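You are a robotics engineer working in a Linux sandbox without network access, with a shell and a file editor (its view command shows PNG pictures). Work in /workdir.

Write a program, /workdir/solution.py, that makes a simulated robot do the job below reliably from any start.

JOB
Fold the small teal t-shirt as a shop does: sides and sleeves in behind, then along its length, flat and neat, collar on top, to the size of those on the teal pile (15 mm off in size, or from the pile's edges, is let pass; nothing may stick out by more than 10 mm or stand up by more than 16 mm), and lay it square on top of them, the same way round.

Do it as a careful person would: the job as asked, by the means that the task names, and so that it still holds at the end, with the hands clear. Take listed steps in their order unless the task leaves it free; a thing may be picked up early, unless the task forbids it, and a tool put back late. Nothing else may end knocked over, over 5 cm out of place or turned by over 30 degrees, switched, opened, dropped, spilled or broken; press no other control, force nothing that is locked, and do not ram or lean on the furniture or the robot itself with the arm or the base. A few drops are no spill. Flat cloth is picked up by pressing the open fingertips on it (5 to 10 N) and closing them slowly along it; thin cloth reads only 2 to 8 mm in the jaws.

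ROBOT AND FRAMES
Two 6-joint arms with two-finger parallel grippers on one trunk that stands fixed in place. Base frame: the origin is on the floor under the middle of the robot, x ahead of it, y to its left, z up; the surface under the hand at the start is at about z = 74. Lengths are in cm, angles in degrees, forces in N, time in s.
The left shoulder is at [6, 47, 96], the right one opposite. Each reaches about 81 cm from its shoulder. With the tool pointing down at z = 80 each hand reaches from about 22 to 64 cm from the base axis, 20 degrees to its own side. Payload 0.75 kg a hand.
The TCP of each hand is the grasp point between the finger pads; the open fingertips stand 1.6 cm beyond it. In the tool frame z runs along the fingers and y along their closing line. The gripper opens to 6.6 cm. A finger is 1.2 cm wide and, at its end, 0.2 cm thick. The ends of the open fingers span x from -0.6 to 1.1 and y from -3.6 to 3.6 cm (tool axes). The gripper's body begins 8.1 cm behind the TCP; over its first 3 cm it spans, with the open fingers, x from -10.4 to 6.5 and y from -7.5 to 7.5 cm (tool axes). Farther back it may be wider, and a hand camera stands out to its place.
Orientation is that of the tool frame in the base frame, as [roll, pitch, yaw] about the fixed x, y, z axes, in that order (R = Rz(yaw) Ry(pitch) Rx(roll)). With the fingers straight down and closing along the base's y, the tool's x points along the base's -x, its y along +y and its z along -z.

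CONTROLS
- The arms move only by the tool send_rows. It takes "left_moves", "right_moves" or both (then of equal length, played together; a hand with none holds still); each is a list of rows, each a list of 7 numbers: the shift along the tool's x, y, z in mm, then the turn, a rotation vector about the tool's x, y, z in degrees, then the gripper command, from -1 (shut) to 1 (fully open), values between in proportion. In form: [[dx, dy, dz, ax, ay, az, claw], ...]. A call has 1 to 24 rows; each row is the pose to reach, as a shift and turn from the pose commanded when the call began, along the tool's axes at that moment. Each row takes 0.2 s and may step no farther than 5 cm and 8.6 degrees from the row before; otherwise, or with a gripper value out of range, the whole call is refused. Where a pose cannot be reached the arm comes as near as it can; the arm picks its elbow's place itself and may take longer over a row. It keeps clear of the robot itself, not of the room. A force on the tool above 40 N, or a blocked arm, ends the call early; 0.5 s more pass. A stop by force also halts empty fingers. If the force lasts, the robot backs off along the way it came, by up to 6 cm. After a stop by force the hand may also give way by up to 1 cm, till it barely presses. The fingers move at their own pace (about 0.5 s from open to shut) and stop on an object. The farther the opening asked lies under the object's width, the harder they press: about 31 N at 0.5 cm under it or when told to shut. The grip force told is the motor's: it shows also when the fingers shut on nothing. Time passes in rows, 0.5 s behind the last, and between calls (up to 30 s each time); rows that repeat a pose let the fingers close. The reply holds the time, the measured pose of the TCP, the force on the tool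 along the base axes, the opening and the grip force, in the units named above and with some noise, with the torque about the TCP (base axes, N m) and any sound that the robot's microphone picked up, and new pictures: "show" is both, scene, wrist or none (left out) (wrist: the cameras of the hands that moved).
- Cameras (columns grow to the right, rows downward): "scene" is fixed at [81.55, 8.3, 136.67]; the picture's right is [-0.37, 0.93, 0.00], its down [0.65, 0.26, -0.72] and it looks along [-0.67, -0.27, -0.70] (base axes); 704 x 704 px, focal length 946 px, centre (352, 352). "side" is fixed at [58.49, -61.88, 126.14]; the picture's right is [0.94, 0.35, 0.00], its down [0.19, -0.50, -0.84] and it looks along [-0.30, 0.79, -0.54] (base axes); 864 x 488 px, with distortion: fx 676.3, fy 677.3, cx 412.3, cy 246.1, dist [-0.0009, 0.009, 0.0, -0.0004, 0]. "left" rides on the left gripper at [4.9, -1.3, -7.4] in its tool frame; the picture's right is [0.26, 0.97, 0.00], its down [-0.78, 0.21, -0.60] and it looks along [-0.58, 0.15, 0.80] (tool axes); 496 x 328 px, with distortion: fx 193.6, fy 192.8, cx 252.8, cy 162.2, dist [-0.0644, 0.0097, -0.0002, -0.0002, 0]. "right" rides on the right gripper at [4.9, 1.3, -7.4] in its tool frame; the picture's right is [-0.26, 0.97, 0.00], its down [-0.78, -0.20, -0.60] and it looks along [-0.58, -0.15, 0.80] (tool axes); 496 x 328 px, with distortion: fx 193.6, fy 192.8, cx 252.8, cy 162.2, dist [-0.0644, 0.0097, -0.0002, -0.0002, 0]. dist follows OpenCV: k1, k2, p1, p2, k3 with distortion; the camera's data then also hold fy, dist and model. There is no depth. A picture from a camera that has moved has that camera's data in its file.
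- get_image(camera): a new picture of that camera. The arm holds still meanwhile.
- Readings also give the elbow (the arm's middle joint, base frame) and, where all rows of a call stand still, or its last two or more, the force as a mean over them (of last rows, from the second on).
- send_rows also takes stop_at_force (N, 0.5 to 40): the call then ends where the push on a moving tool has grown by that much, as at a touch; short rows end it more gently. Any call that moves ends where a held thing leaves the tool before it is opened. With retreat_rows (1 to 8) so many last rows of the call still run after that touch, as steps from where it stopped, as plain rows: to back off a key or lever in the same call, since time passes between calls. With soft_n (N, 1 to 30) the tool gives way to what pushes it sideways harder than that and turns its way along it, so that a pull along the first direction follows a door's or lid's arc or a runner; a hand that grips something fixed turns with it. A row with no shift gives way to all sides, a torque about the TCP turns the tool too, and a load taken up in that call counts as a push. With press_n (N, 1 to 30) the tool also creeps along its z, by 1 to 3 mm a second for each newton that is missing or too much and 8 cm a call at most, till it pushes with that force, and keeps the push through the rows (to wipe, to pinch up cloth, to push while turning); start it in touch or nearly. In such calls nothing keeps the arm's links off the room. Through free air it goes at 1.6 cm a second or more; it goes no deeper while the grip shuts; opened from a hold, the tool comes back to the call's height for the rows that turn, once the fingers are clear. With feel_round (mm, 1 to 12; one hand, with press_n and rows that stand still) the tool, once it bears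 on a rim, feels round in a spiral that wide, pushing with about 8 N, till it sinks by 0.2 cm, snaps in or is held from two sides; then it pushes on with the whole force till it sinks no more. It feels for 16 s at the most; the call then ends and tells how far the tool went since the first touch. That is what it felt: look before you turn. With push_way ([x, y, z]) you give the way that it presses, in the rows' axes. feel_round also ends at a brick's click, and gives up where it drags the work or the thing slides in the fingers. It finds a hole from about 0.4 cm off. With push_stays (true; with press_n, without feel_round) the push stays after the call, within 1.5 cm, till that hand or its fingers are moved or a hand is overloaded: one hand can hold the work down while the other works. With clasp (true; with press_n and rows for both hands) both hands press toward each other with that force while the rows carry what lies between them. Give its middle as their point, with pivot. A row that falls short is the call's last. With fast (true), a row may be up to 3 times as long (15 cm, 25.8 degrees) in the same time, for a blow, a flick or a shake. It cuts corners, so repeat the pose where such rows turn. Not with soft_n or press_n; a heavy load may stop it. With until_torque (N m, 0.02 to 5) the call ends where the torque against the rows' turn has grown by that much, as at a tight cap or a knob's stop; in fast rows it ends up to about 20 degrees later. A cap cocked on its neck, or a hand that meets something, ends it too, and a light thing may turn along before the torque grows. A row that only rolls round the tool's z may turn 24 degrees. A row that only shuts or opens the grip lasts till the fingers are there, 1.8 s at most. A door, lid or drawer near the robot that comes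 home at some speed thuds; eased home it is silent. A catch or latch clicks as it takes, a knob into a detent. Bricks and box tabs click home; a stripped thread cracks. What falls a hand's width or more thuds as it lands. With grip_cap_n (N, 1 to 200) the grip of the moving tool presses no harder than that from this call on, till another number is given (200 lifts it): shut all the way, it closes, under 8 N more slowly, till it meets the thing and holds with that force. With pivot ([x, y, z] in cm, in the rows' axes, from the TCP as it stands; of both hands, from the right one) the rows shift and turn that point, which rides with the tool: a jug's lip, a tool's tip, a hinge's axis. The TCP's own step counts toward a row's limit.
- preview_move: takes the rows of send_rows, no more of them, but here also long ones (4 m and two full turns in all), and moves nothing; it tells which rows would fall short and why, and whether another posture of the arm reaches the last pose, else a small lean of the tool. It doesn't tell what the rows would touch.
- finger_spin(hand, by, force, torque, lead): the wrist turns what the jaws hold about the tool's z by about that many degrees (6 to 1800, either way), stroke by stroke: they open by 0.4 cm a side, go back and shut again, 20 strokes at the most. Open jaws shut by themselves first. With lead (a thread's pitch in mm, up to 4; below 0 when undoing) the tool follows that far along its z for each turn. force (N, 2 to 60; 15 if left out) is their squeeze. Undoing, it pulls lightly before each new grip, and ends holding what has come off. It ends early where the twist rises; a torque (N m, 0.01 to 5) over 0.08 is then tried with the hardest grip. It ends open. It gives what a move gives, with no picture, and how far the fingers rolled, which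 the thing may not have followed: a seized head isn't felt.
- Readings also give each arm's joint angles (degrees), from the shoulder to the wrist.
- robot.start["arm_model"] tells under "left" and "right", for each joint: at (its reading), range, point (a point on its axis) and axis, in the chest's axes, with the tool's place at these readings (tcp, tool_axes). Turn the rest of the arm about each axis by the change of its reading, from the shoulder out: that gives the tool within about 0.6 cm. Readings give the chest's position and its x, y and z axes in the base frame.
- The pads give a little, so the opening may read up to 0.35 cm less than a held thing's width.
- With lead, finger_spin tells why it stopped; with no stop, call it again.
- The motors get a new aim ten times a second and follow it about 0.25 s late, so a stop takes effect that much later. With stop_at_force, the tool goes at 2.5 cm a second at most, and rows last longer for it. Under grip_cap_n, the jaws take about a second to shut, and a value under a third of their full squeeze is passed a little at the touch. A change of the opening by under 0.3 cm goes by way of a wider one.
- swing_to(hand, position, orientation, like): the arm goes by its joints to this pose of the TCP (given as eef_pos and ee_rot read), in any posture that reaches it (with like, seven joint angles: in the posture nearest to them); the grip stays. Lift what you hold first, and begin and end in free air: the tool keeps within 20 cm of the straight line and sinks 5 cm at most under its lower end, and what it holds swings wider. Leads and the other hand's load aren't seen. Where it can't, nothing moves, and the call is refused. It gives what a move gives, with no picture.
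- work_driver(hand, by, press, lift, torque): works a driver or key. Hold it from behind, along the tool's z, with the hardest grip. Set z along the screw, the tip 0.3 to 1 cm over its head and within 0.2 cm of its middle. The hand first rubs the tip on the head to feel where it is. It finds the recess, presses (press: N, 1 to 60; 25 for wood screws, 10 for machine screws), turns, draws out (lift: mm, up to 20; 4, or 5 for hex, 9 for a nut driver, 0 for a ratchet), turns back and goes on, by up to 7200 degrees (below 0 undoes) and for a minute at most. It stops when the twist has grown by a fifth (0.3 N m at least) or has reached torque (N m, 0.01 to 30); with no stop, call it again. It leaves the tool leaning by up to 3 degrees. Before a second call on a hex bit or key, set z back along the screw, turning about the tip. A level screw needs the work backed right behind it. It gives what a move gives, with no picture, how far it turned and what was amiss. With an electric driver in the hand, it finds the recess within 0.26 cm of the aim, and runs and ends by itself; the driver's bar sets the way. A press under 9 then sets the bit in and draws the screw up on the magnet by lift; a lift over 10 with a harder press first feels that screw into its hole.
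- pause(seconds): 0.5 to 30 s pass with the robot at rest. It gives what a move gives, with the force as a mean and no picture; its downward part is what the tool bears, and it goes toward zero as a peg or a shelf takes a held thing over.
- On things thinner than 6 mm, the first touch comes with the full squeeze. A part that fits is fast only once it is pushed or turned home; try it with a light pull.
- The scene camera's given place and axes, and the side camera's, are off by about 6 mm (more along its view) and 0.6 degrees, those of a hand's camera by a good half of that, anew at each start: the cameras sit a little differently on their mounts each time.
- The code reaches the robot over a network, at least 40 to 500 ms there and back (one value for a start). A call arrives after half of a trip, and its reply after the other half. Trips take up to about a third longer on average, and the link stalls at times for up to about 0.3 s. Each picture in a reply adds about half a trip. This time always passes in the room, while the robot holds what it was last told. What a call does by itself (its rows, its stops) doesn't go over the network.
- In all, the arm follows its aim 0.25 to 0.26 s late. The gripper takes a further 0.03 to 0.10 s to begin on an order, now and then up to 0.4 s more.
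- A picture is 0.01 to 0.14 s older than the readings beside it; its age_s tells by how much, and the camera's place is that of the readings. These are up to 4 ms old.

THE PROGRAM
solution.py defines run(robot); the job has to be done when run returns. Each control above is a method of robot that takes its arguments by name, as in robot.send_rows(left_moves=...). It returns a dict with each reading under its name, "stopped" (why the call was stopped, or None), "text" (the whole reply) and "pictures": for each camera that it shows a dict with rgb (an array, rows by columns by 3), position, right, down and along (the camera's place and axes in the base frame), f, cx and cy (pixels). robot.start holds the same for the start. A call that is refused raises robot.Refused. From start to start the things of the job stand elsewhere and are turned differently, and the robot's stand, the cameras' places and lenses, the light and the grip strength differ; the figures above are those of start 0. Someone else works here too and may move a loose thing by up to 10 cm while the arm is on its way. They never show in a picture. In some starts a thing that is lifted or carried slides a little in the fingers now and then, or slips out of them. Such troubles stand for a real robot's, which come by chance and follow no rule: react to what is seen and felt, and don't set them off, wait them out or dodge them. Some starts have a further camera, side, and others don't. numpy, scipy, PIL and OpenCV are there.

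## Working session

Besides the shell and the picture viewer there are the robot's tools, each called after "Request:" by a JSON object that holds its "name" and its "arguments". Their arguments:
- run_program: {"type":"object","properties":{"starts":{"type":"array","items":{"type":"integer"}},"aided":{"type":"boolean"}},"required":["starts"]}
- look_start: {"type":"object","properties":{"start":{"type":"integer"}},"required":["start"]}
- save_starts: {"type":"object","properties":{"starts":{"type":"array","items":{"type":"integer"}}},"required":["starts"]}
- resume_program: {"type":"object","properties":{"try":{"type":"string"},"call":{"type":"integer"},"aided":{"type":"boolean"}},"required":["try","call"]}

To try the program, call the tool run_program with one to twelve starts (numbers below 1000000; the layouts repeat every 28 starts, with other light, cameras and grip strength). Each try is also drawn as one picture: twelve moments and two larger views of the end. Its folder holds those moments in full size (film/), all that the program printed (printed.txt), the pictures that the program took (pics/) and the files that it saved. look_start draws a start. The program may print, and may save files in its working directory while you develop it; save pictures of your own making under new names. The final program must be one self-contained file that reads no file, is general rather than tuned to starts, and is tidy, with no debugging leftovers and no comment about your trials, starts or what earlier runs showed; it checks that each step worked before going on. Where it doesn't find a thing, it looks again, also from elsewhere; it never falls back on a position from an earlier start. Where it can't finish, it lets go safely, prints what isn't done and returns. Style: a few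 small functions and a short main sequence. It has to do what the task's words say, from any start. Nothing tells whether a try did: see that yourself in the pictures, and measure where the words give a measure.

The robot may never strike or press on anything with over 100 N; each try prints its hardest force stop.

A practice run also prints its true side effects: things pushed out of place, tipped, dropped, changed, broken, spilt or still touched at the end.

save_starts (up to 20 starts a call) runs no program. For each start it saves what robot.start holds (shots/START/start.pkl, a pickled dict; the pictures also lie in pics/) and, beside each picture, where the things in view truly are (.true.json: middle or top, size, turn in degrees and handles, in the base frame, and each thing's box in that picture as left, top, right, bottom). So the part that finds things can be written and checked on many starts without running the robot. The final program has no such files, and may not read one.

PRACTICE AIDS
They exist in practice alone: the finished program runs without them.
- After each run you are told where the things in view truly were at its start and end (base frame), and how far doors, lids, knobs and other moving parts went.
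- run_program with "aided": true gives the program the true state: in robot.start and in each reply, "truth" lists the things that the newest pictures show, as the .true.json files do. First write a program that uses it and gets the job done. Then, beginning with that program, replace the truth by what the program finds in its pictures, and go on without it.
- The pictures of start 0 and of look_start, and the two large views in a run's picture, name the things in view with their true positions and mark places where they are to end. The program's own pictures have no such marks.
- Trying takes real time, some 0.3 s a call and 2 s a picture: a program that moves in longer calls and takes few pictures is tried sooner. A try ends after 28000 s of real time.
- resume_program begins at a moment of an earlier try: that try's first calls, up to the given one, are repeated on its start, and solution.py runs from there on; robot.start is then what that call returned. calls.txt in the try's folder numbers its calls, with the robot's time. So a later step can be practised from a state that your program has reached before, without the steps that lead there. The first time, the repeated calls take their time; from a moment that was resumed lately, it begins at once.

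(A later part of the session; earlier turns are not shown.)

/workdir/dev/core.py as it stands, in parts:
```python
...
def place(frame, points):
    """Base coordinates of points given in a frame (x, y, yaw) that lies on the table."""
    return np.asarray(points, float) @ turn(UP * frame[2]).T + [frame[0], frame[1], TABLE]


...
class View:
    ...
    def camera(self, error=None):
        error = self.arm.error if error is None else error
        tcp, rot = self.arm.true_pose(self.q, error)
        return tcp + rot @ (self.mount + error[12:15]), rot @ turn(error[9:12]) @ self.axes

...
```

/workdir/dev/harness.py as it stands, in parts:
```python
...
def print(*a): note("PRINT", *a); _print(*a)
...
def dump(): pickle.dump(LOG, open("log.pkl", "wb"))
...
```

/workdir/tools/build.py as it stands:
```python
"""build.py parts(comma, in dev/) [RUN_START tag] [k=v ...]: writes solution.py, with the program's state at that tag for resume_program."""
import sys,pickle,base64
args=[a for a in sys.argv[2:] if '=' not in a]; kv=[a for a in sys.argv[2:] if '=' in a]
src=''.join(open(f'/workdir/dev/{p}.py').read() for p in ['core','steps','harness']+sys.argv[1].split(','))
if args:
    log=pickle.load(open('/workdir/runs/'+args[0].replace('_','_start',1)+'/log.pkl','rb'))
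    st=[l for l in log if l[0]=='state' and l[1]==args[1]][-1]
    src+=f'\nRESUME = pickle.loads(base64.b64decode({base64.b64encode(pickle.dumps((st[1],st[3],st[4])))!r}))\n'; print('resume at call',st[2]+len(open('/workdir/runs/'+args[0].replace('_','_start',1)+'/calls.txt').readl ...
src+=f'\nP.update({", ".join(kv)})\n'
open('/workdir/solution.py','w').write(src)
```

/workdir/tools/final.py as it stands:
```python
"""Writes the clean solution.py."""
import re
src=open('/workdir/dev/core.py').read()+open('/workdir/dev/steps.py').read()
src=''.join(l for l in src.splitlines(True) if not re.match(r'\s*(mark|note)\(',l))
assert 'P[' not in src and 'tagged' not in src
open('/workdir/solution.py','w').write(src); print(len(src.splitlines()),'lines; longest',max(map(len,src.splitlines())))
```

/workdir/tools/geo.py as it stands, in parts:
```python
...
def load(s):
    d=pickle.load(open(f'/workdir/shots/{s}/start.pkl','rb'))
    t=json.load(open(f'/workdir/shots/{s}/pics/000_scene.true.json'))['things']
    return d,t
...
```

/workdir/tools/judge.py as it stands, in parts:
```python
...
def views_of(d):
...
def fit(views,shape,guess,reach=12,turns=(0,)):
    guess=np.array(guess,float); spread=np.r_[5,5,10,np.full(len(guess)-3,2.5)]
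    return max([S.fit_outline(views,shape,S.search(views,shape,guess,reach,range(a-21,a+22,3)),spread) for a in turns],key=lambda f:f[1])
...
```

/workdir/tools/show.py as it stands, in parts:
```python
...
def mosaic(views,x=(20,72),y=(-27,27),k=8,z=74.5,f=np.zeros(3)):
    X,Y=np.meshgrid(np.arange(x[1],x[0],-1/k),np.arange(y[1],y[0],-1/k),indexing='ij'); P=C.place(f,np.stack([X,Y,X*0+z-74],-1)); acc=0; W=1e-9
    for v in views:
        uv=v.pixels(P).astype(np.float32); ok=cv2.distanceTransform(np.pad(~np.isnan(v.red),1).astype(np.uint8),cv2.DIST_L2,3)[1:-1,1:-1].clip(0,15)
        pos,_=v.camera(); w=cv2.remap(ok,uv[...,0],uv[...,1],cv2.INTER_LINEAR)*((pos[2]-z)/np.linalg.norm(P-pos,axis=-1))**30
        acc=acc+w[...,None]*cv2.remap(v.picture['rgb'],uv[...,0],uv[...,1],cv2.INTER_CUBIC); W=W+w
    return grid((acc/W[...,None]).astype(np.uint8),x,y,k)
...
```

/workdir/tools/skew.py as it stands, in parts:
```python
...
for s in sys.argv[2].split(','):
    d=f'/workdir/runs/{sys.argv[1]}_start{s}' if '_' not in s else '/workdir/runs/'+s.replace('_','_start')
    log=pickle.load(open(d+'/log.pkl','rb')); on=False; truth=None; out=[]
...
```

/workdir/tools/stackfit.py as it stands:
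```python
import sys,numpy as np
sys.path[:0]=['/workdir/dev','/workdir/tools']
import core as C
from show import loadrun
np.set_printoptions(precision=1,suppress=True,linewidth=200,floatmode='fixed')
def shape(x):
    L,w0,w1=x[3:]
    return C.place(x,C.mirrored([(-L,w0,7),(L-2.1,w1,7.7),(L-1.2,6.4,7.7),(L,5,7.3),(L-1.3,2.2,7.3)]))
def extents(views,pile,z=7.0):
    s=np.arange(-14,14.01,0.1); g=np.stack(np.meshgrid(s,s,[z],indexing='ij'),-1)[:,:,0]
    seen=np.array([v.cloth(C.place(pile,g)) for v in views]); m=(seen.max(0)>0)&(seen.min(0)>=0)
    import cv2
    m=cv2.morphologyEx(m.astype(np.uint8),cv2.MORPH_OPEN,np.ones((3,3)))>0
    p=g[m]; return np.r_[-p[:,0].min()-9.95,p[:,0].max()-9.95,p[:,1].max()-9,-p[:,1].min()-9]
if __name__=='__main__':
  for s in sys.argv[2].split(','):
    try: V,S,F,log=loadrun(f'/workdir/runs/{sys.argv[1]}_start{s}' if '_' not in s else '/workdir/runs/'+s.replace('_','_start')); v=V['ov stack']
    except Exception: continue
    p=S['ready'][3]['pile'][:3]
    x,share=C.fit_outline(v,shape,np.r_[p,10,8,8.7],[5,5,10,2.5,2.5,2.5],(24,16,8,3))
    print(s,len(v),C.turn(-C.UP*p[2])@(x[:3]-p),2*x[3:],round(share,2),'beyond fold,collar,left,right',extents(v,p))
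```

```bash
cd /workdir; echo "" > dev/v39.py; python tools/build.py v39; timeout 560 python tools/dry.py 3 11 19 2>&1 | tail -12; python tools/final.py; cp solution.py dev/old/final_039.py; python -m py_compile solution.py
```

```text
3 t 488 l margin [99  0 34 78 14 41] q5 21 [131 9s] laid3 t 194.6 l [ q2 [0 0s] {'off': 1.4, 'cfold r margin [98  0 29 78 14 18] q5 16 [246 12s] placed t 393.2 l q2 [246 12s] placed t 393.2 l
11 t 489 l margin [99  0 34 78 14 41] q5 21 [131 8s] laid3 t 195.2 l [ q2 [0 0s] {'off': 1.4, 'cfold r margin [98  0 28 76 14 10] q5 14 [246 11s] placed t 394.0 l q2 [171 9s] fit pile t 276.8 
19 t 513 l margin [100   0  34  77  14  41] q5 24 [142 8s] laid3 t 218.4 l [ q2 [0 0s] {'off': 1.4, 'cfold r margin [98  0 28 76 14 10] q5 14 [257 11s] placed t 417.4 l q2 [182 10s] fit pile t 300.0
959 lines; longest 120
```

Request:
{"name": "run_program", "arguments": {"starts": [1020,1021,1022,1023,1024,1025,1026,1027,1028,1029,1030,1031]}}

```text
start 1020: the program ran to its end; ended at 142 s after 84 calls; force stops 0; side effects: none; picture: runs/039_start1020/film.png
truly, at the start (base frame, cm): small teal t-shirt middle [44.9, -2.0, 74.2], its own corners (two of the hem, then the upper outer ends) [[24.9, -17.8, 74.2], [23.9, 12.4, 74.3], [54.2, 21.4, 74.3], [55.8, -24.6, 74.3]], the middle of its top edge [62.9, -1.4, 74.2], 100% lying open; folded teal t-shirt middle [45.5, -37.9, 79.1], turned -71.0 degrees; folded teal t-shirt middle [44.9, -37.7, 77.0], turned -70.0 degrees; folded teal t-shirt middle [45.7, -38.0, 75.0], turned -72.0 degrees
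truly, at the end (base frame, cm): small teal t-shirt middle [47.3, 2.7, 74.5], its own corners (two of the hem, then the upper outer ends) [[29.4, -3.4, 75.6], [26.3, 14.0, 74.2], [56.7, 23.1, 74.2], [57.4, 5.2, 75.6]], the middle of its top edge [65.2, 0.3, 74.2], 77% lying open; folded teal t-shirt middle [45.5, -37.9, 79.1], turned -71.0 degrees; folded teal t-shirt middle [44.9, -37.7, 77.0], turned -70.0 degrees; folded teal t-shirt middle [45.7, -38.0, 75.0], turned -72.0 degrees
Not done: folding the shirt and laying it on the pile; a fold has not come to lie where it should.

start 1021: the program ran to its end; ended at 526 s after 242 calls; force stops 0; side effects: none; picture: runs/039_start1021/film.png
truly, at the start (base frame, cm): small teal t-shirt middle [44.9, -12.0, 74.2], its own corners (two of the hem, then the upper outer ends) [[24.9, -27.8, 74.2], [23.9, 2.4, 74.3], [54.2, 11.4, 74.3], [55.8, -34.6, 74.3]], the middle of its top edge [62.9, -11.4, 74.2], 100% lying open; folded teal t-shirt middle [44.8, -47.9, 79.1], turned -93.0 degrees; folded teal t-shirt middle [44.2, -47.9, 77.0], turned -92.0 degrees; folded teal t-shirt middle [44.7, -48.4, 75.0], turned -95.0 degrees
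truly, at the end (base frame, cm): small teal t-shirt middle [44.1, -47.6, 81.2], its own corners (two of the hem, then the upper outer ends) [[51.7, -43.9, 81.4], [52.0, -51.6, 81.0], [47.7, -45.9, 81.0], [46.9, -50.4, 81.5]], the middle of its top edge [54.1, -48.0, 80.3], 29% lying open; folded teal t-shirt middle [45.2, -47.6, 79.1], turned -95.0 degrees; folded teal t-shirt middle [44.6, -47.4, 77.0], turned -94.0 degrees; folded teal t-shirt middle [45.0, -47.3, 75.0], turned -94.0 degrees

start 1022: the program ran to its end; ended at 416 s after 226 calls; force stops 0; side effects: none; picture: runs/039_start1022/film.png
truly, at the start (base frame, cm): small teal t-shirt middle [40.9, 4.0, 74.2], its own corners (two of the hem, then the upper outer ends) [[19.5, -9.8, 74.2], [21.4, 20.3, 74.2], [52.4, 26.3, 74.3], [49.5, -19.6, 74.3]], the middle of its top edge [58.9, 2.8, 74.2], 100% lying open; folded teal t-shirt middle [32.7, -37.7, 79.1], turned -110.0 degrees; folded teal t-shirt middle [31.8, -37.5, 77.0], turned -109.0 degrees; folded teal t-shirt middle [32.2, -38.2, 75.0], turned -111.0 degrees
truly, at the end (base frame, cm): small teal t-shirt middle [31.5, -38.0, 81.1], its own corners (two of the hem, then the upper outer ends) [[40.9, -38.1, 80.7], [39.2, -47.2, 80.5], [37.1, -36.3, 81.4], [32.0, -42.9, 81.4]], the middle of its top edge [40.3, -41.1, 80.5], 28% lying open; folded teal t-shirt middle [32.7, -37.8, 79.1], turned -112.0 degrees; folded teal t-shirt middle [31.8, -37.6, 77.0], turned -110.0 degrees; folded teal t-shirt middle [32.1, -38.0, 75.0], turned -112.0 degrees

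start 1023: the program ran to its end; ended at 536 s after 247 calls; force stops 0; side effects: none; picture: runs/039_start1023/film.png
truly, at the start (base frame, cm): small teal t-shirt middle [45.1, -7.7, 74.2], its own corners (two of the hem, then the upper outer ends) [[25.5, -23.9, 74.2], [23.8, 6.2, 74.3], [53.8, 15.9, 74.3], [56.5, -30.1, 74.3]], the middle of its top edge [63.1, -6.6, 74.2], 100% lying open; folded teal t-shirt middle [42.1, -48.8, 79.1], turned -121.0 degrees; folded teal t-shirt middle [41.1, -48.5, 77.0], turned -119.0 degrees; folded teal t-shirt middle [41.3, -49.1, 75.0], turned -122.0 degrees
truly, at the end (base frame, cm): small teal t-shirt middle [42.2, -50.0, 81.2], its own corners (two of the hem, then the upper outer ends) [[51.9, -51.1, 80.7], [45.7, -57.8, 80.7], [47.9, -49.3, 81.0], [42.3, -55.1, 82.2]], the middle of its top edge [50.1, -56.7, 80.2], 29% lying open; folded teal t-shirt middle [42.9, -50.1, 79.1], turned -126.0 degrees; folded teal t-shirt middle [41.9, -49.3, 77.0], turned -124.0 degrees; folded teal t-shirt middle [42.1, -49.4, 75.0], turned -124.0 degrees

start 1024: the program ran to its end; ended at 536 s after 226 calls; force stops 0; side effects: none; picture: runs/039_start1024/film.png
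truly, at the start (base frame, cm): small teal t-shirt middle [39.3, 1.5, 74.2], its own corners (two of the hem, then the upper outer ends) [[19.3, -14.2, 74.2], [18.3, 15.9, 74.3], [48.7, 24.8, 74.3], [50.1, -21.2, 74.3]], the middle of its top edge [57.3, 2.1, 74.2], 100% lying open; folded teal t-shirt middle [43.1, -39.7, 79.1], turned -85.0 degrees; folded teal t-shirt middle [42.5, -39.4, 77.0], turned -84.0 degrees
truly, at the end (base frame, cm): small teal t-shirt middle [42.8, -39.9, 81.2], its own corners (two of the hem, then the upper outer ends) [[50.7, -36.0, 80.6], [50.8, -44.1, 81.2], [46.3, -35.5, 81.5], [47.3, -42.9, 81.4]], the middle of its top edge [52.3, -39.3, 80.3], 29% lying open; folded teal t-shirt middle [43.2, -39.6, 79.1], turned -88.0 degrees; folded teal t-shirt middle [42.7, -39.3, 77.0], turned -86.0 degrees; folded teal t-shirt middle [43.1, -39.7, 75.0], turned -88.0 degrees

start 1025: the program ran to its end; ended at 495 s after 245 calls; force stops 0; side effects: none; picture: runs/039_start1025/film.png
truly, at the start (base frame, cm): small teal t-shirt middle [39.6, -6.1, 74.2], its own corners (two of the hem, then the upper outer ends) [[19.5, -21.6, 74.2], [18.7, 8.5, 74.3], [49.1, 17.2, 74.3], [50.2, -28.9, 74.3]], the middle of its top edge [57.6, -5.6, 74.2], 100% lying open; folded teal t-shirt middle [35.9, -47.8, 79.1], turned -86.0 degrees; folded teal t-shirt middle [35.3, -47.5, 77.0], turned -84.0 degrees; folded teal t-shirt middle [36.0, -48.1, 75.0], turned -87.0 degrees
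truly, at the end (base frame, cm): small teal t-shirt middle [35.2, -48.3, 81.1], its own corners (two of the hem, then the upper outer ends) [[44.1, -45.4, 80.6], [44.3, -54.3, 80.6], [39.3, -44.7, 81.0], [38.5, -52.0, 81.5]], the middle of its top edge [44.9, -46.8, 80.5], 29% lying open; folded teal t-shirt middle [36.1, -48.2, 79.1], turned -89.0 degrees; folded teal t-shirt middle [35.6, -48.0, 77.0], turned -87.0 degrees; folded teal t-shirt middle [35.9, -47.8, 75.0], turned -87.0 degrees

start 1026: the program ran to its end; ended at 525 s after 252 calls; force stops 0; side effects: none; picture: runs/039_start1026/film.png
truly, at the start (base frame, cm): small teal t-shirt middle [39.9, -7.0, 74.2], its own corners (two of the hem, then the upper outer ends) [[19.9, -22.8, 74.2], [18.9, 7.4, 74.3], [49.2, 16.4, 74.3], [50.8, -29.6, 74.3]], the middle of its top edge [57.9, -6.4, 74.2], 100% lying open; folded teal t-shirt middle [37.3, -43.3, 79.1], turned -92.0 degrees; folded teal t-shirt middle [36.8, -43.3, 77.0], turned -91.0 degrees; folded teal t-shirt middle [37.3, -43.9, 75.0], turned -93.0 degrees
truly, at the end (base frame, cm): small teal t-shirt middle [36.7, -42.6, 81.3], its own corners (two of the hem, then the upper outer ends) [[44.7, -39.1, 80.6], [43.7, -48.3, 80.5], [41.9, -39.4, 81.0], [40.3, -46.9, 81.9]], the middle of its top edge [47.0, -42.0, 80.3], 28% lying open; folded teal t-shirt middle [37.8, -42.8, 79.1], turned -94.0 degrees; folded teal t-shirt middle [37.3, -42.7, 77.0], turned -93.0 degrees; folded teal t-shirt middle [37.6, -42.9, 75.0], turned -93.0 degrees

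start 1027: the program ran to its end; ended at 503 s after 253 calls; force stops 0; side effects: none; picture: runs/039_start1027/film.png
truly, at the start (base frame, cm): small teal t-shirt middle [39.9, -7.0, 74.2], its own corners (two of the hem, then the upper outer ends) [[19.9, -22.8, 74.2], [18.9, 7.4, 74.3], [49.2, 16.4, 74.3], [50.8, -29.6, 74.3]], the middle of its top edge [57.9, -6.4, 74.2], 100% lying open; folded teal t-shirt middle [30.1, -37.5, 79.1], turned -89.0 degrees; folded teal t-shirt middle [29.5, -37.4, 77.0], turned -88.0 degrees; folded teal t-shirt middle [30.2, -38.0, 75.0], turned -90.0 degrees
truly, at the end (base frame, cm): small teal t-shirt middle [27.8, -37.7, 81.3], its own corners (two of the hem, then the upper outer ends) [[37.0, -32.6, 80.3], [35.6, -41.7, 80.6], [31.5, -33.1, 81.3], [30.9, -41.8, 82.3]], the middle of its top edge [38.0, -38.3, 80.3], 28% lying open; folded teal t-shirt middle [29.3, -37.5, 79.1], turned -89.0 degrees; folded teal t-shirt middle [28.8, -37.4, 77.0], turned -88.0 degrees; folded teal t-shirt middle [29.5, -37.3, 75.0], turned -90.0 degrees

start 1028: the program ran to its end; ended at 552 s after 244 calls; force stops 0; side effects: none; picture: runs/039_start1028/film.png
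truly, at the start (base frame, cm): small teal t-shirt middle [42.3, -2.2, 74.2], its own corners (two of the hem, then the upper outer ends) [[21.4, -16.7, 74.2], [22.2, 13.4, 74.3], [53.0, 20.5, 74.3], [51.8, -25.5, 74.3]], the middle of its top edge [60.3, -2.7, 74.2], 100% lying open; folded teal t-shirt middle [31.5, -41.1, 79.1], turned -97.0 degrees; folded teal t-shirt middle [30.9, -41.0, 77.0], turned -96.0 degrees; folded teal t-shirt middle [31.3, -41.6, 75.0], turned -99.0 degrees
truly, at the end (base frame, cm): small teal t-shirt middle [31.3, -41.5, 81.1], its own corners (two of the hem, then the upper outer ends) [[39.9, -38.9, 80.8], [36.6, -49.2, 80.7], [35.5, -37.9, 81.4], [35.5, -46.6, 81.4]], the middle of its top edge [41.8, -42.4, 79.6], 30% lying open; folded teal t-shirt middle [31.5, -41.2, 79.1], turned -100.0 degrees; folded teal t-shirt middle [30.9, -41.0, 77.0], turned -99.0 degrees; folded teal t-shirt middle [31.2, -41.4, 75.0], turned -100.0 degrees

start 1029: the program ran to its end; ended at 523 s after 235 calls; force stops 0; side effects: none; picture: runs/039_start1029/film.png
truly, at the start (base frame, cm): small teal t-shirt middle [39.9, -2.0, 74.2], its own corners (two of the hem, then the upper outer ends) [[19.9, -17.8, 74.2], [18.9, 12.4, 74.3], [49.2, 21.4, 74.3], [50.8, -24.6, 74.3]], the middle of its top edge [57.9, -1.4, 74.2], 100% lying open; folded teal t-shirt middle [36.7, -40.5, 79.1], turned -118.0 degrees; folded teal t-shirt middle [35.8, -40.3, 77.0], turned -117.0 degrees; folded teal t-shirt middle [36.0, -41.0, 75.0], turned -119.0 degrees
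truly, at the end (base frame, cm): small teal t-shirt middle [35.3, -41.0, 81.2], its own corners (two of the hem, then the upper outer ends) [[43.7, -41.3, 80.7], [41.3, -47.6, 80.9], [41.2, -41.2, 81.0], [37.3, -44.9, 81.3]], the middle of its top edge [43.7, -46.4, 80.3], 28% lying open; folded teal t-shirt middle [36.7, -40.6, 79.1], turned -120.0 degrees; folded teal t-shirt middle [35.7, -40.3, 77.0], turned -119.0 degrees; folded teal t-shirt middle [36.0, -40.8, 75.0], turned -120.0 degrees

start 1030: the program ran to its end; ended at 489 s after 251 calls; force stops 0; side effects: none; picture: runs/039_start1030/film.png
truly, at the start (base frame, cm): small teal t-shirt middle [47.0, -10.9, 74.2], its own corners (two of the hem, then the upper outer ends) [[24.9, -23.5, 74.2], [28.3, 6.4, 74.2], [59.6, 10.9, 74.3], [54.4, -34.9, 74.3]], the middle of its top edge [64.9, -12.9, 74.2], 100% lying open; folded teal t-shirt middle [34.7, -52.2, 79.1], turned -90.0 degrees; folded teal t-shirt middle [34.2, -52.2, 77.0], turned -89.0 degrees; folded teal t-shirt middle [34.8, -52.8, 75.0], turned -91.0 degrees
truly, at the end (base frame, cm): small teal t-shirt middle [33.6, -52.3, 81.2], its own corners (two of the hem, then the upper outer ends) [[42.7, -48.9, 80.7], [41.6, -57.5, 80.8], [37.7, -48.9, 81.0], [35.3, -56.2, 81.5]], the middle of its top edge [43.7, -53.3, 80.3], 28% lying open; folded teal t-shirt middle [34.8, -52.5, 79.1], turned -94.0 degrees; folded teal t-shirt middle [34.3, -52.3, 77.0], turned -92.0 degrees; folded teal t-shirt middle [34.6, -52.3, 75.0], turned -92.0 degrees; slim black battery middle [39.7, 68.3, 75.7], turned 0.0 degrees

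start 1031: the program ran to its end; ended at 466 s after 246 calls; force stops 0; side effects: none; picture: runs/039_start1031/film.png
truly, at the start (base frame, cm): small teal t-shirt middle [47.4, 5.2, 74.2], its own corners (two of the hem, then the upper outer ends) [[27.6, -10.8, 74.2], [26.2, 19.3, 74.3], [56.3, 28.7, 74.3], [58.6, -17.3, 74.3]], the middle of its top edge [65.4, 6.1, 74.2], 100% lying open; folded teal t-shirt middle [39.6, -36.6, 79.1], turned -54.0 degrees; folded teal t-shirt middle [38.9, -37.6, 77.0], turned -53.0 degrees; folded teal t-shirt middle [39.7, -37.5, 75.0], turned -55.0 degrees
truly, at the end (base frame, cm): small teal t-shirt middle [39.1, -37.8, 81.0], its own corners (two of the hem, then the upper outer ends) [[42.2, -29.3, 81.5], [51.1, -40.1, 80.0], [43.9, -32.8, 80.7], [44.6, -37.2, 81.0]], the middle of its top edge [46.3, -31.3, 80.3], 31% lying open; folded teal t-shirt middle [39.5, -36.9, 79.1], turned -57.0 degrees; folded teal t-shirt middle [38.7, -37.7, 77.0], turned -56.0 degrees; folded teal t-shirt middle [39.2, -37.8, 75.0], turned -57.0 degrees
```

Request:
{"name": "save_starts", "arguments": {"starts": [1020,1021,1022,1023,1024,1025,1026,1027,1028,1029,1030,1031]}}

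```text
shots/1020: start.pkl, pics/000_scene.true.json, pics/000_right.true.json, pics/000_left.true.json, pics/000_side.true.json
shots/1021: start.pkl, pics/000_scene.true.json, pics/000_right.true.json, pics/000_left.true.json, pics/000_side.true.json
shots/1022: start.pkl, pics/000_scene.true.json, pics/000_right.true.json, pics/000_left.true.json, pics/000_side.true.json
shots/1023: start.pkl, pics/000_scene.true.json, pics/000_right.true.json, pics/000_left.true.json, pics/000_side.true.json
shots/1024: start.pkl, pics/000_scene.true.json, pics/000_right.true.json, pics/000_left.true.json, pics/000_side.true.json
shots/1025: start.pkl, pics/000_scene.true.json, pics/000_right.true.json, pics/000_left.true.json, pics/000_side.true.json
shots/1026: start.pkl, pics/000_scene.true.json, pics/000_right.true.json, pics/000_left.true.json, pics/000_side.true.json
shots/1027: start.pkl, pics/000_scene.true.json, pics/000_right.true.json, pics/000_left.true.json, pics/000_side.true.json
shots/1028: start.pkl, pics/000_scene.true.json, pics/000_right.true.json, pics/000_left.true.json, pics/000_side.true.json
shots/1029: start.pkl, pics/000_scene.true.json, pics/000_right.true.json, pics/000_left.true.json, pics/000_side.true.json
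shots/1030: start.pkl, pics/000_scene.true.json, pics/000_right.true.json, pics/000_left.true.json, pics/000_side.true.json
shots/1031: start.pkl, pics/000_scene.true.json, pics/000_right.true.json, pics/000_left.true.json, pics/000_side.true.json
```

```bash
cd /workdir; cmp solution.py dev/old/final_039.py && echo same; timeout 570 python tools/judge.py 039 1021,1022,1023,1024,1025,1026,1027,1028,1029,1030,1031
```

```text
same
1021 4 fit [-0.2  0.6  4.4] [ 20.4  17.6  18.6] share 0.90 off 1.5 beyond fold,collar,left,right [ 0.8 -0.2  1.0 -0.2] length,width [ 20.5  18.8]
1021 4 fit [-0.2  0.0  1.4] [ 20.4  17.5  18.1] share 0.90 off 0.5 beyond fold,collar,left,right [ 0.5 -0.3  0.3 -0.2] length,width [ 20.1  18.1]
1022 4 fit [-0.4 -0.5 -0.0] [ 20.0  16.6  18.8] share 0.86 off 0.7 beyond fold,collar,left,right [ 0.6 -0.4 -0.5  0.7] length,width [ 20.1  18.2]
1023 4 fit [ 0.1 -0.3 -2.3] [ 20.5  16.6  18.6] share 0.90 off 0.8 beyond fold,collar,left,right [ 0.1  0.1 -0.5  0.7] length,width [ 20.1  18.2]
1024 4 fit [ 0.0 -0.2  1.2] [ 20.2  15.7  19.2] share 0.93 off 0.4 beyond fold,collar,left,right [ 0.1  0.0  0.6  0.3] length,width [ 20.0  18.9]
1025 4 fit [-0.4  0.4 -1.2] [ 20.1  16.1  19.3] share 0.84 off 0.8 beyond fold,collar,left,right [ 0.4 -0.4  0.5  0.5] length,width [ 19.9  19.0]
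1026 4 fit [-0.7  0.6  4.2] [ 20.5  16.2  18.4] share 0.83 off 1.8 beyond fold,collar,left,right [ 1.1 -0.2  0.9 -0.9] length,width [ 20.8  18.0]
1026 4 fit [-0.2  0.0  0.8] [ 20.6  16.3  18.1] share 0.86 off 0.3 beyond fold,collar,left,right [ 0.5  0.1 -0.3 -0.1] length,width [ 20.5  17.6]
1027 4 fit [-0.6  0.1 -2.1] [ 20.5  16.7  17.8] share 0.88 off 1.0 beyond fold,collar,left,right [ 1.0 -0.5 -0.3  0.0] length,width [ 20.4  17.7]
1028 8 fit [ 0.4  0.0  0.9] [ 20.8  16.1  18.0] share 0.83 off 0.6 beyond fold,collar,left,right [ 0.2  0.4  0.1  0.6] length,width [ 20.5  18.7]
1029 4 fit [-0.6 -0.7 -2.4] [ 20.5  16.3  18.4] share 0.85 off 1.4 beyond fold,collar,left,right [ 0.9 -0.3 -0.8  0.9] length,width [ 20.5  18.1]
1030 4 fit [-0.5  0.2 -1.5] [ 20.3  17.4  18.7] share 0.85 off 0.8 beyond fold,collar,left,right [ 0.9 -0.4  0.2  0.3] length,width [ 20.4  18.5]
1031 8 fit [-0.4 -0.0  0.2] [ 20.2  16.2  21.2] share 0.83 off 0.4 beyond fold,collar,left,right [ 0.7  0.1  1.1  1.5] length,width [ 20.7  20.6]
```

View /workdir/runs/039_start1020/film.png

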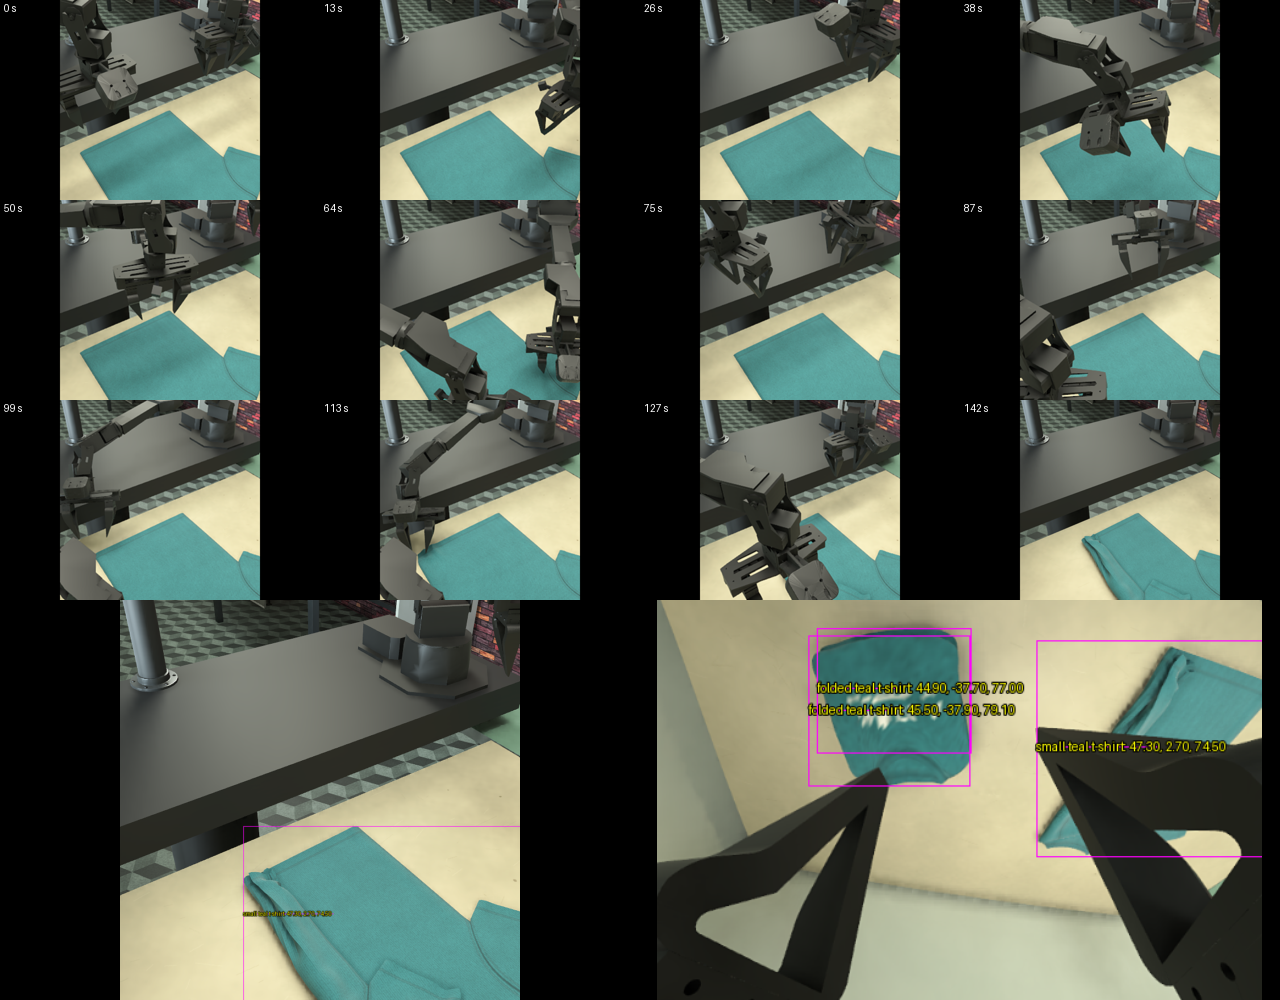

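```bash
cd /workdir; ls runs/039_start1020/pics | grep png | tr '\n' ' '; tail -36 runs/039_start1020/calls.txt | cut -c1-200; ls runs/039_start1020/film; cat tools/show.py | head -60
```

```text
000_left.png 000_right.png 000_scene.png 000_side.png 003_left.png 006_left.png 008_left.png 010_left.png 013_left.png 016_left.png 018_left.png 021_left.png 023_left.png 026_right.png 028_right.png 031_right.png 033_right.png 036_right.png 038_right.png 041_right.png 043_right.png 046_right.png 054_left.png 056_right.png 058_left.png 059_right.png 062_left.png 063_right.png 065_left.png 066_right.png 071_right.png 078_left.png 086_left.png 098_left.png 099_right.png 101_left.png 102_right.png 49 81.8 s get_image
50 82.0 s get_image
51 84.0 s send_rows
52 84.2 s get_image
53 84.5 s get_image
54 87.4 s send_rows
55 89.8 s send_rows
56 90.9 s send_rows
57 91.0 s get_image
58 93.0 s send_rows
59 94.9 s send_rows
60 97.8 s send_rows
61 98.9 s send_rows
62 99.0 s get_image
63 101.1 s send_rows
64 102.9 s send_rows
65 105.8 s send_rows
66 107.1 s send_rows
67 109.6 s send_rows
68 110.7 s send_rows
69 110.9 s get_image
70 112.9 s send_rows
71 114.8 s send_rows
72 117.9 s send_rows
73 120.6 s send_rows
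74 123.0 s send_rows
75 125.3 s send_rows
76 127.4 s send_rows
77 131.0 s send_rows
78 131.2 s get_image
79 131.4 s get_image
80 133.6 s send_rows
81 133.8 s get_image
82 134.1 s get_image
83 137.3 s send_rows
84 141.7 s send_rows
00_0s.png
01_13s.png
02_26s.png
03_38s.png
04_50s.png
05_64s.png
06_75s.png
07_87s.png
08_99s.png
09_113s.png
10_127s.png
11_142s.png
"""show.py out cols width RUNPREFIX starts(comma) items...   item: ov:TAG (top-down mosaic) | TAG:cam[@x0,y0,x1,y1] | TAG:fix@x,y,z,r (best fixed camera, cropped round a point)"""
import sys,pickle,glob,json,os,numpy as np,cv2
sys.path[:0]=['/workdir/dev','/workdir/tools']
import core as C
from geo import proj,grid
def loadrun(d):
    log=pickle.load(open(d+'/log.pkl','rb')); st=[l for l in log if l[0]=='state'][-1][3]; arms={}
    for n in st: arms[n]=C.Arm.__new__(C.Arm); arms[n].__dict__.update(st[n])
    V={}; tag='start'; S={}; gaps={n:6.6 for n in arms}; n=0; start={}
    for l in log:
        if l[0]=='mark':
            tag=l[1]
            while tag in start: tag+='+'
            start[tag]=n
        if l[0]=='call':
            n+=1
            if 'clock' in l[3]: gaps={h:l[3][h+'_finger_gap'] for h in arms}
        if l[0]=='state': S[tag]=(start[tag],l[2],l[3],l[4])
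        if l[0]=='view': a=arms[l[1]]; a.q=l[3]; a.gap=gaps[l[1]]; V.setdefault(tag,[]).append(C.View(a,l[2] if l[2]['rgb'].ndim==3 else {**l[2],'rgb':cv2.imdecode(l[2]['rgb'],1)}))
    calls=[l for l in log if l[0]=='call']; F={}
    for cam in ('side','scene'):
        idx=[i+1 for i,l in enumerate(calls) if l[1]=='get_image' and l[2]['camera']==cam]; files=sorted(glob.glob(f'{d}/pics/*_{cam}.png'))[-len(idx):]
        for f,i in zip(files,idx):
            for t,s in S.items():
                if s[0]<i<=s[1]: F.setdefault(t,{})[cam]=f
    return V,S,F,log
def mosaic(views,x=(20,72),y=(-27,27),k=8,z=74.5,f=np.zeros(3)):
    X,Y=np.meshgrid(np.arange(x[1],x[0],-1/k),np.arange(y[1],y[0],-1/k),indexing='ij'); P=C.place(f,np.stack([X,Y,X*0+z-74],-1)); acc=0; W=1e-9
    for v in views:
        uv=v.pixels(P).astype(np.float32); ok=cv2.distanceTransform(np.pad(~np.isnan(v.red),1).astype(np.uint8),cv2.DIST_L2,3)[1:-1,1:-1].clip(0,15)
        pos,_=v.camera(); w=cv2.remap(ok,uv[...,0],uv[...,1],cv2.INTER_LINEAR)*((pos[2]-z)/np.linalg.norm(P-pos,axis=-1))**30
        acc=acc+w[...,None]*cv2.remap(v.picture['rgb'],uv[...,0],uv[...,1],cv2.INTER_CUBIC); W=W+w
    return grid((acc/W[...,None]).astype(np.uint8),x,y,k)
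if __name__=='__main__':
    out,cols,w,pre,starts=sys.argv[1],int(sys.argv[2]),int(sys.argv[3]),sys.argv[4],sys.argv[5]; ims=[]
    for s in starts.split(','):
        V,S,F,log=loadrun(f'/workdir/runs/{pre}_start{s}' if '_' not in s else '/workdir/runs/'+s.replace('_','_start'))
        for it in sys.argv[6:]:
            it,_,arg=it.partition('@'); arg=list(map(float,arg.split(','))) if arg else None; a,b=it.split(':')
            try:
                if a=='ov':
                    arg=arg or [20,72,-27,27,74.3]; k=w/(arg[3]-arg[2]); im=np.ascontiguousarray(mosaic(V[b],arg[0:2],arg[2:4],k,arg[4]))
                    st=S.get('fit'+b[2:],[0,0,0,{}])[3]; o=st.get('outline', C.place(st['fit'],C.mirrored(C.HALF_SHIRT)) if len(st.get('fit',''))==3 else None)
                    if o is not None and 'NOFIT' not in os.environ:
                        for p in C.along_outline(o,C.point_counts(o)//2+1)[0]: cv2.circle(im,(int((arg[3]-p[1])*k),int((arg[1]-p[0])*k)),1,(255,0,255),-1)
                elif a=='fr':
                    st=S.get('fit'+b[2:],[0,0,0,{}])[3]; f=S['ready'][3]['pile'] if 'stack' in b else st.get('x',np.array([26.5,0,0])); arg=arg or [-14,14,-14,14,7.3 if 'stack' in b else 1]; k=w/(arg[3]-arg[2])
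                    im=np.ascontiguousarray(mosaic(V[b],arg[0:2],arg[2:4],k,74+arg[4],f))
                    if 'stack' in b: cv2.rectangle(im,(int((arg[3]-9)*k),int((arg[1]-9.95)*k)),(int((arg[3]+9)*k),int((arg[1]+9.95)*k)),(255,0,255),1)
                elif b in('left','right'):
                    im=[v for v in V[a] if v.arm.name==b][0].picture['rgb']
                    if arg: c=list(map(int,arg)); im=im[c[1]:c[3],c[0]:c[2]]
                else:
                    best=None
                    for cam,f in F[a].items():
                        if b not in('fix',cam): continue
                        c=json.load(open(f[:-3]+'json')); im=cv2.imread(f)[...,::-1]; sc=0
                        if arg:
                            u=proj(c,np.array(arg[:3])); r=arg[3]*c['f']/np.linalg.norm(np.array(arg[:3])-c['position']); M=np.array([[w/2/r,0,w/2-u[0]*w/2/r],[0,w/2/r,w*.375-u[1]*w/2/r]])
                            im=cv2.warpAffine(np.ascontiguousarray(im),M,(w,int(w*.75)),flags=cv2.INTER_CUBIC); g=im.astype(float); sc=((g[...,1:].mean(-1)-g[...,0])/(g.sum(-1)+25)>0.09).mean()
```

View /workdir/tmp/j_039.png

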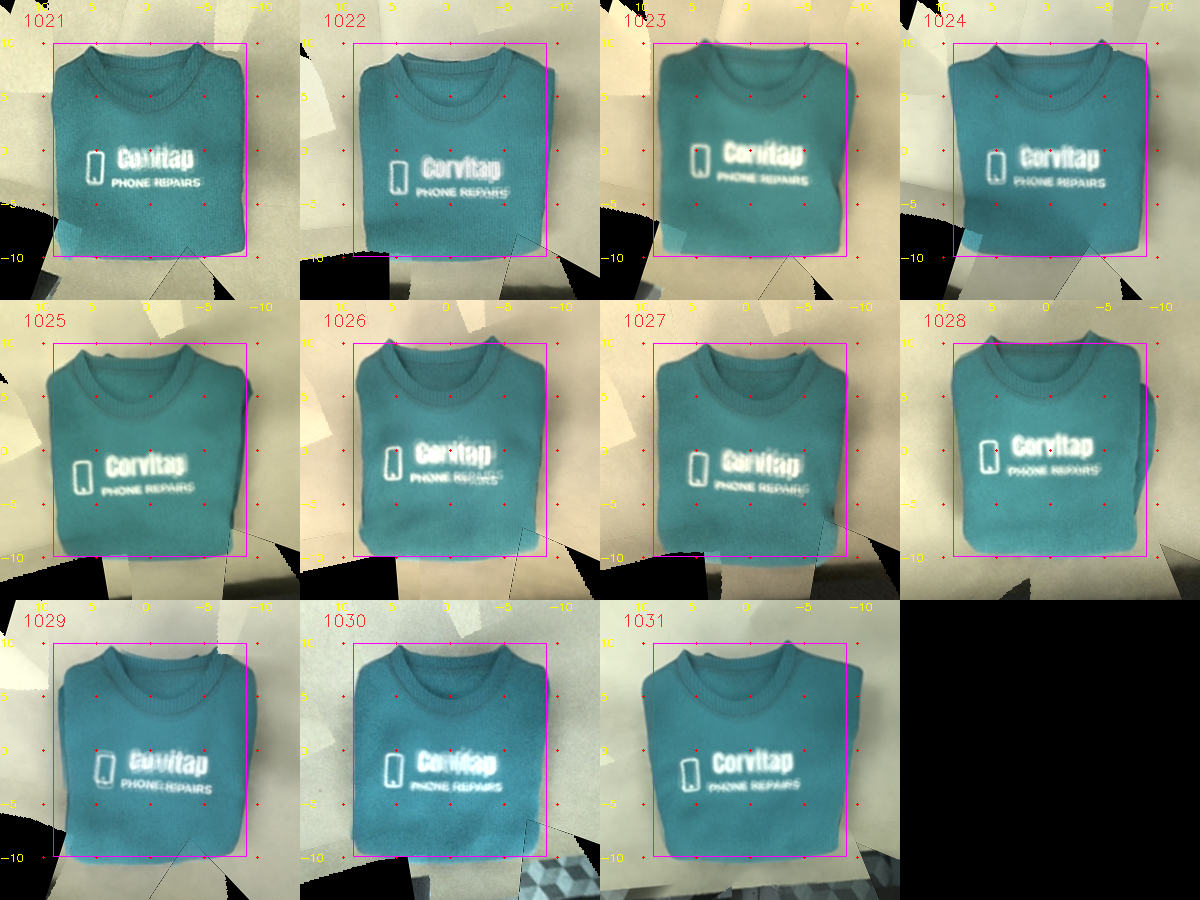

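```bash
cd /workdir; cat > tools/stages.py <<'E'
"""stages.py RUN starts: top views after each fold of clean tries; caches views; writes tmp/s_RUN_k.png"""
import sys,os,pickle,numpy as np,cv2
sys.path[:0]=['/workdir/dev','/workdir/tools']
import judge as J
from judge import S,mosaic,fit
sys.modules['S']=S
def cached(d):
    f='/workdir/tmp/views_'+os.path.basename(d)+'.pkl'
    if not os.path.exists(f): pickle.dump(J.views_of(d),open(f,'wb'))
    return pickle.load(open(f,'rb'))
def overviews(V):
    V=V[18:]; G=[]; i=0
    while i+3<len(V):
        if [v.arm.name[0] for v in V[i:i+4]]==list('lrlr') and all(v.camera()[0][2]>97 for v in V[i:i+4]) and V[i+3].k-V[i].k<=6: G.append(V[i:i+4]); i+=4
        else:
            if V[i].camera()[0][2]<97: G.append(None)
            i+=1
    return G
def stages(d):
    V,arms=cached(d); G=overviews(V); out=[]
    for a,b in zip(G,G[1:]):
        if a is None and b is not None: out.append(b)
    return out
if __name__=='__main__':
    rows=[[],[],[]]
    for s in sys.argv[2].split(','):
        st=stages(f'/workdir/runs/{sys.argv[1]}_start{s}'); x=np.array([26.9,0.6,0]); txt=[]
        for k,g in enumerate(st[:3]):
            if k<2: x,sh=fit(g,S.shirt_outline,np.r_[x,8.6,8.6]); y=x
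            else: y,sh=fit(g,S.packet_outline,[*S.place(x,(30,0,0))[:2],x[2],9.8,8.6,8.6])
            txt.append(f'{y} {sh:.2f}')
            im=np.ascontiguousarray(mosaic(g,(-3,43) if k<2 else (17,43),(-14,14),10,74.6,x)); im=(im*min(1.8,235/np.percentile(im[...,1],97))).clip(0,255).astype(np.uint8)
            cv2.putText(im,s,(22,26),0,0.55,(255,40,40),1); rows[k].append(im)
        print(s,*txt)
    for k,ims in enumerate(rows):
        if not ims: continue
        n=min(6,len(ims)); ims+=[ims[0]*0]*(-len(ims)%n)
        cv2.imwrite(f'/workdir/tmp/s_{sys.argv[1]}_{k}.png',np.vstack([np.hstack(ims[i:i+n]) for i in range(0,len(ims),n)])[...,::-1])
E
timeout 570 python tools/stages.py 039 1020,1021,1022,1023,1024,1025,1026,1027,1028,1029,1030,1031
```

```text
1020 [27.1 -1.3  1.9  5.5  9.0] 0.92
1021 [26.4 -0.9  0.4  8.2  8.7] 0.90 [25.7  0.7 -1.4  9.0  8.9  7.6  9.5] 0.98 [56.9  0.3 -4.2  9.6  8.7  9.5] 0.89
1022 [26.7 -0.3  0.8  7.4  8.7] 0.93 [26.3  0.8 -0.3  7.6  9.0  7.7  8.3] 0.98 [57.4  0.5 -1.3  9.8  8.2  8.7] 0.85
1023 [26.7 -1.3  0.6  7.3  8.4] 0.88 [26.4 -0.2 -0.2  8.1  8.9  7.7  8.5] 0.97 [57.4 -0.5 -2.7  9.8  8.4  8.8] 0.87
1024 [ 26.7   0.3   0.4   7.4   8.8] 0.93 [26.2  1.7 -1.2  8.2  8.8  7.5  9.0] 0.97 [57.0  1.1 -1.1  9.8  8.3  9.1] 0.83
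1025 [26.7 -0.6  1.4  7.4  8.4] 0.88 [26.1  0.7 -0.2  8.2  8.4  7.5  9.1] 0.97 [56.9  0.8 -0.2  9.6  8.2  9.0] 0.90
1026 [26.5 -1.5  2.4  6.5  8.8] 0.90 [25.8 -0.3  0.7  7.4  8.8  6.0  8.8] 0.95 [ 57.0   0.1   0.5   9.6   8.2   8.5] 0.88
1027 [26.2 -0.4 -0.0  7.7  8.7] 0.90 [25.6  0.4 -0.3  8.2  9.0  8.1  8.2] 1.00 [56.4 -0.1 -1.3  9.5  8.1  9.0] 0.91
1028 [26.6 -1.1  1.3  7.6  8.3] 0.89 [26.2 -0.3  0.7  7.5  8.5  8.1  8.8] 0.99 [ 57.9   0.0   1.8   9.6   8.3   8.9] 0.90
1029 [26.2 -1.6  2.9  6.1  9.2] 0.93 [25.5 -0.2  1.2  7.1  9.3  7.3  8.6] 0.98 [ 56.7   0.2   1.5   9.6   8.0   9.5] 0.87
1030 [27.1 -0.6  1.5  8.1  8.2] 0.93 [ 26.7   0.2   0.9   8.3   8.3   7.8   9.0] 0.97 [ 57.2   1.0   1.0   9.7   8.5   8.6] 0.83
1031 [ 26.9   0.0   1.1   7.5   8.6] 0.92 [ 26.3   0.3   0.7   7.9   8.6   7.7   9.4] 0.97 [57.1  1.0 -0.1  9.6  8.2  9.7] 0.86
```

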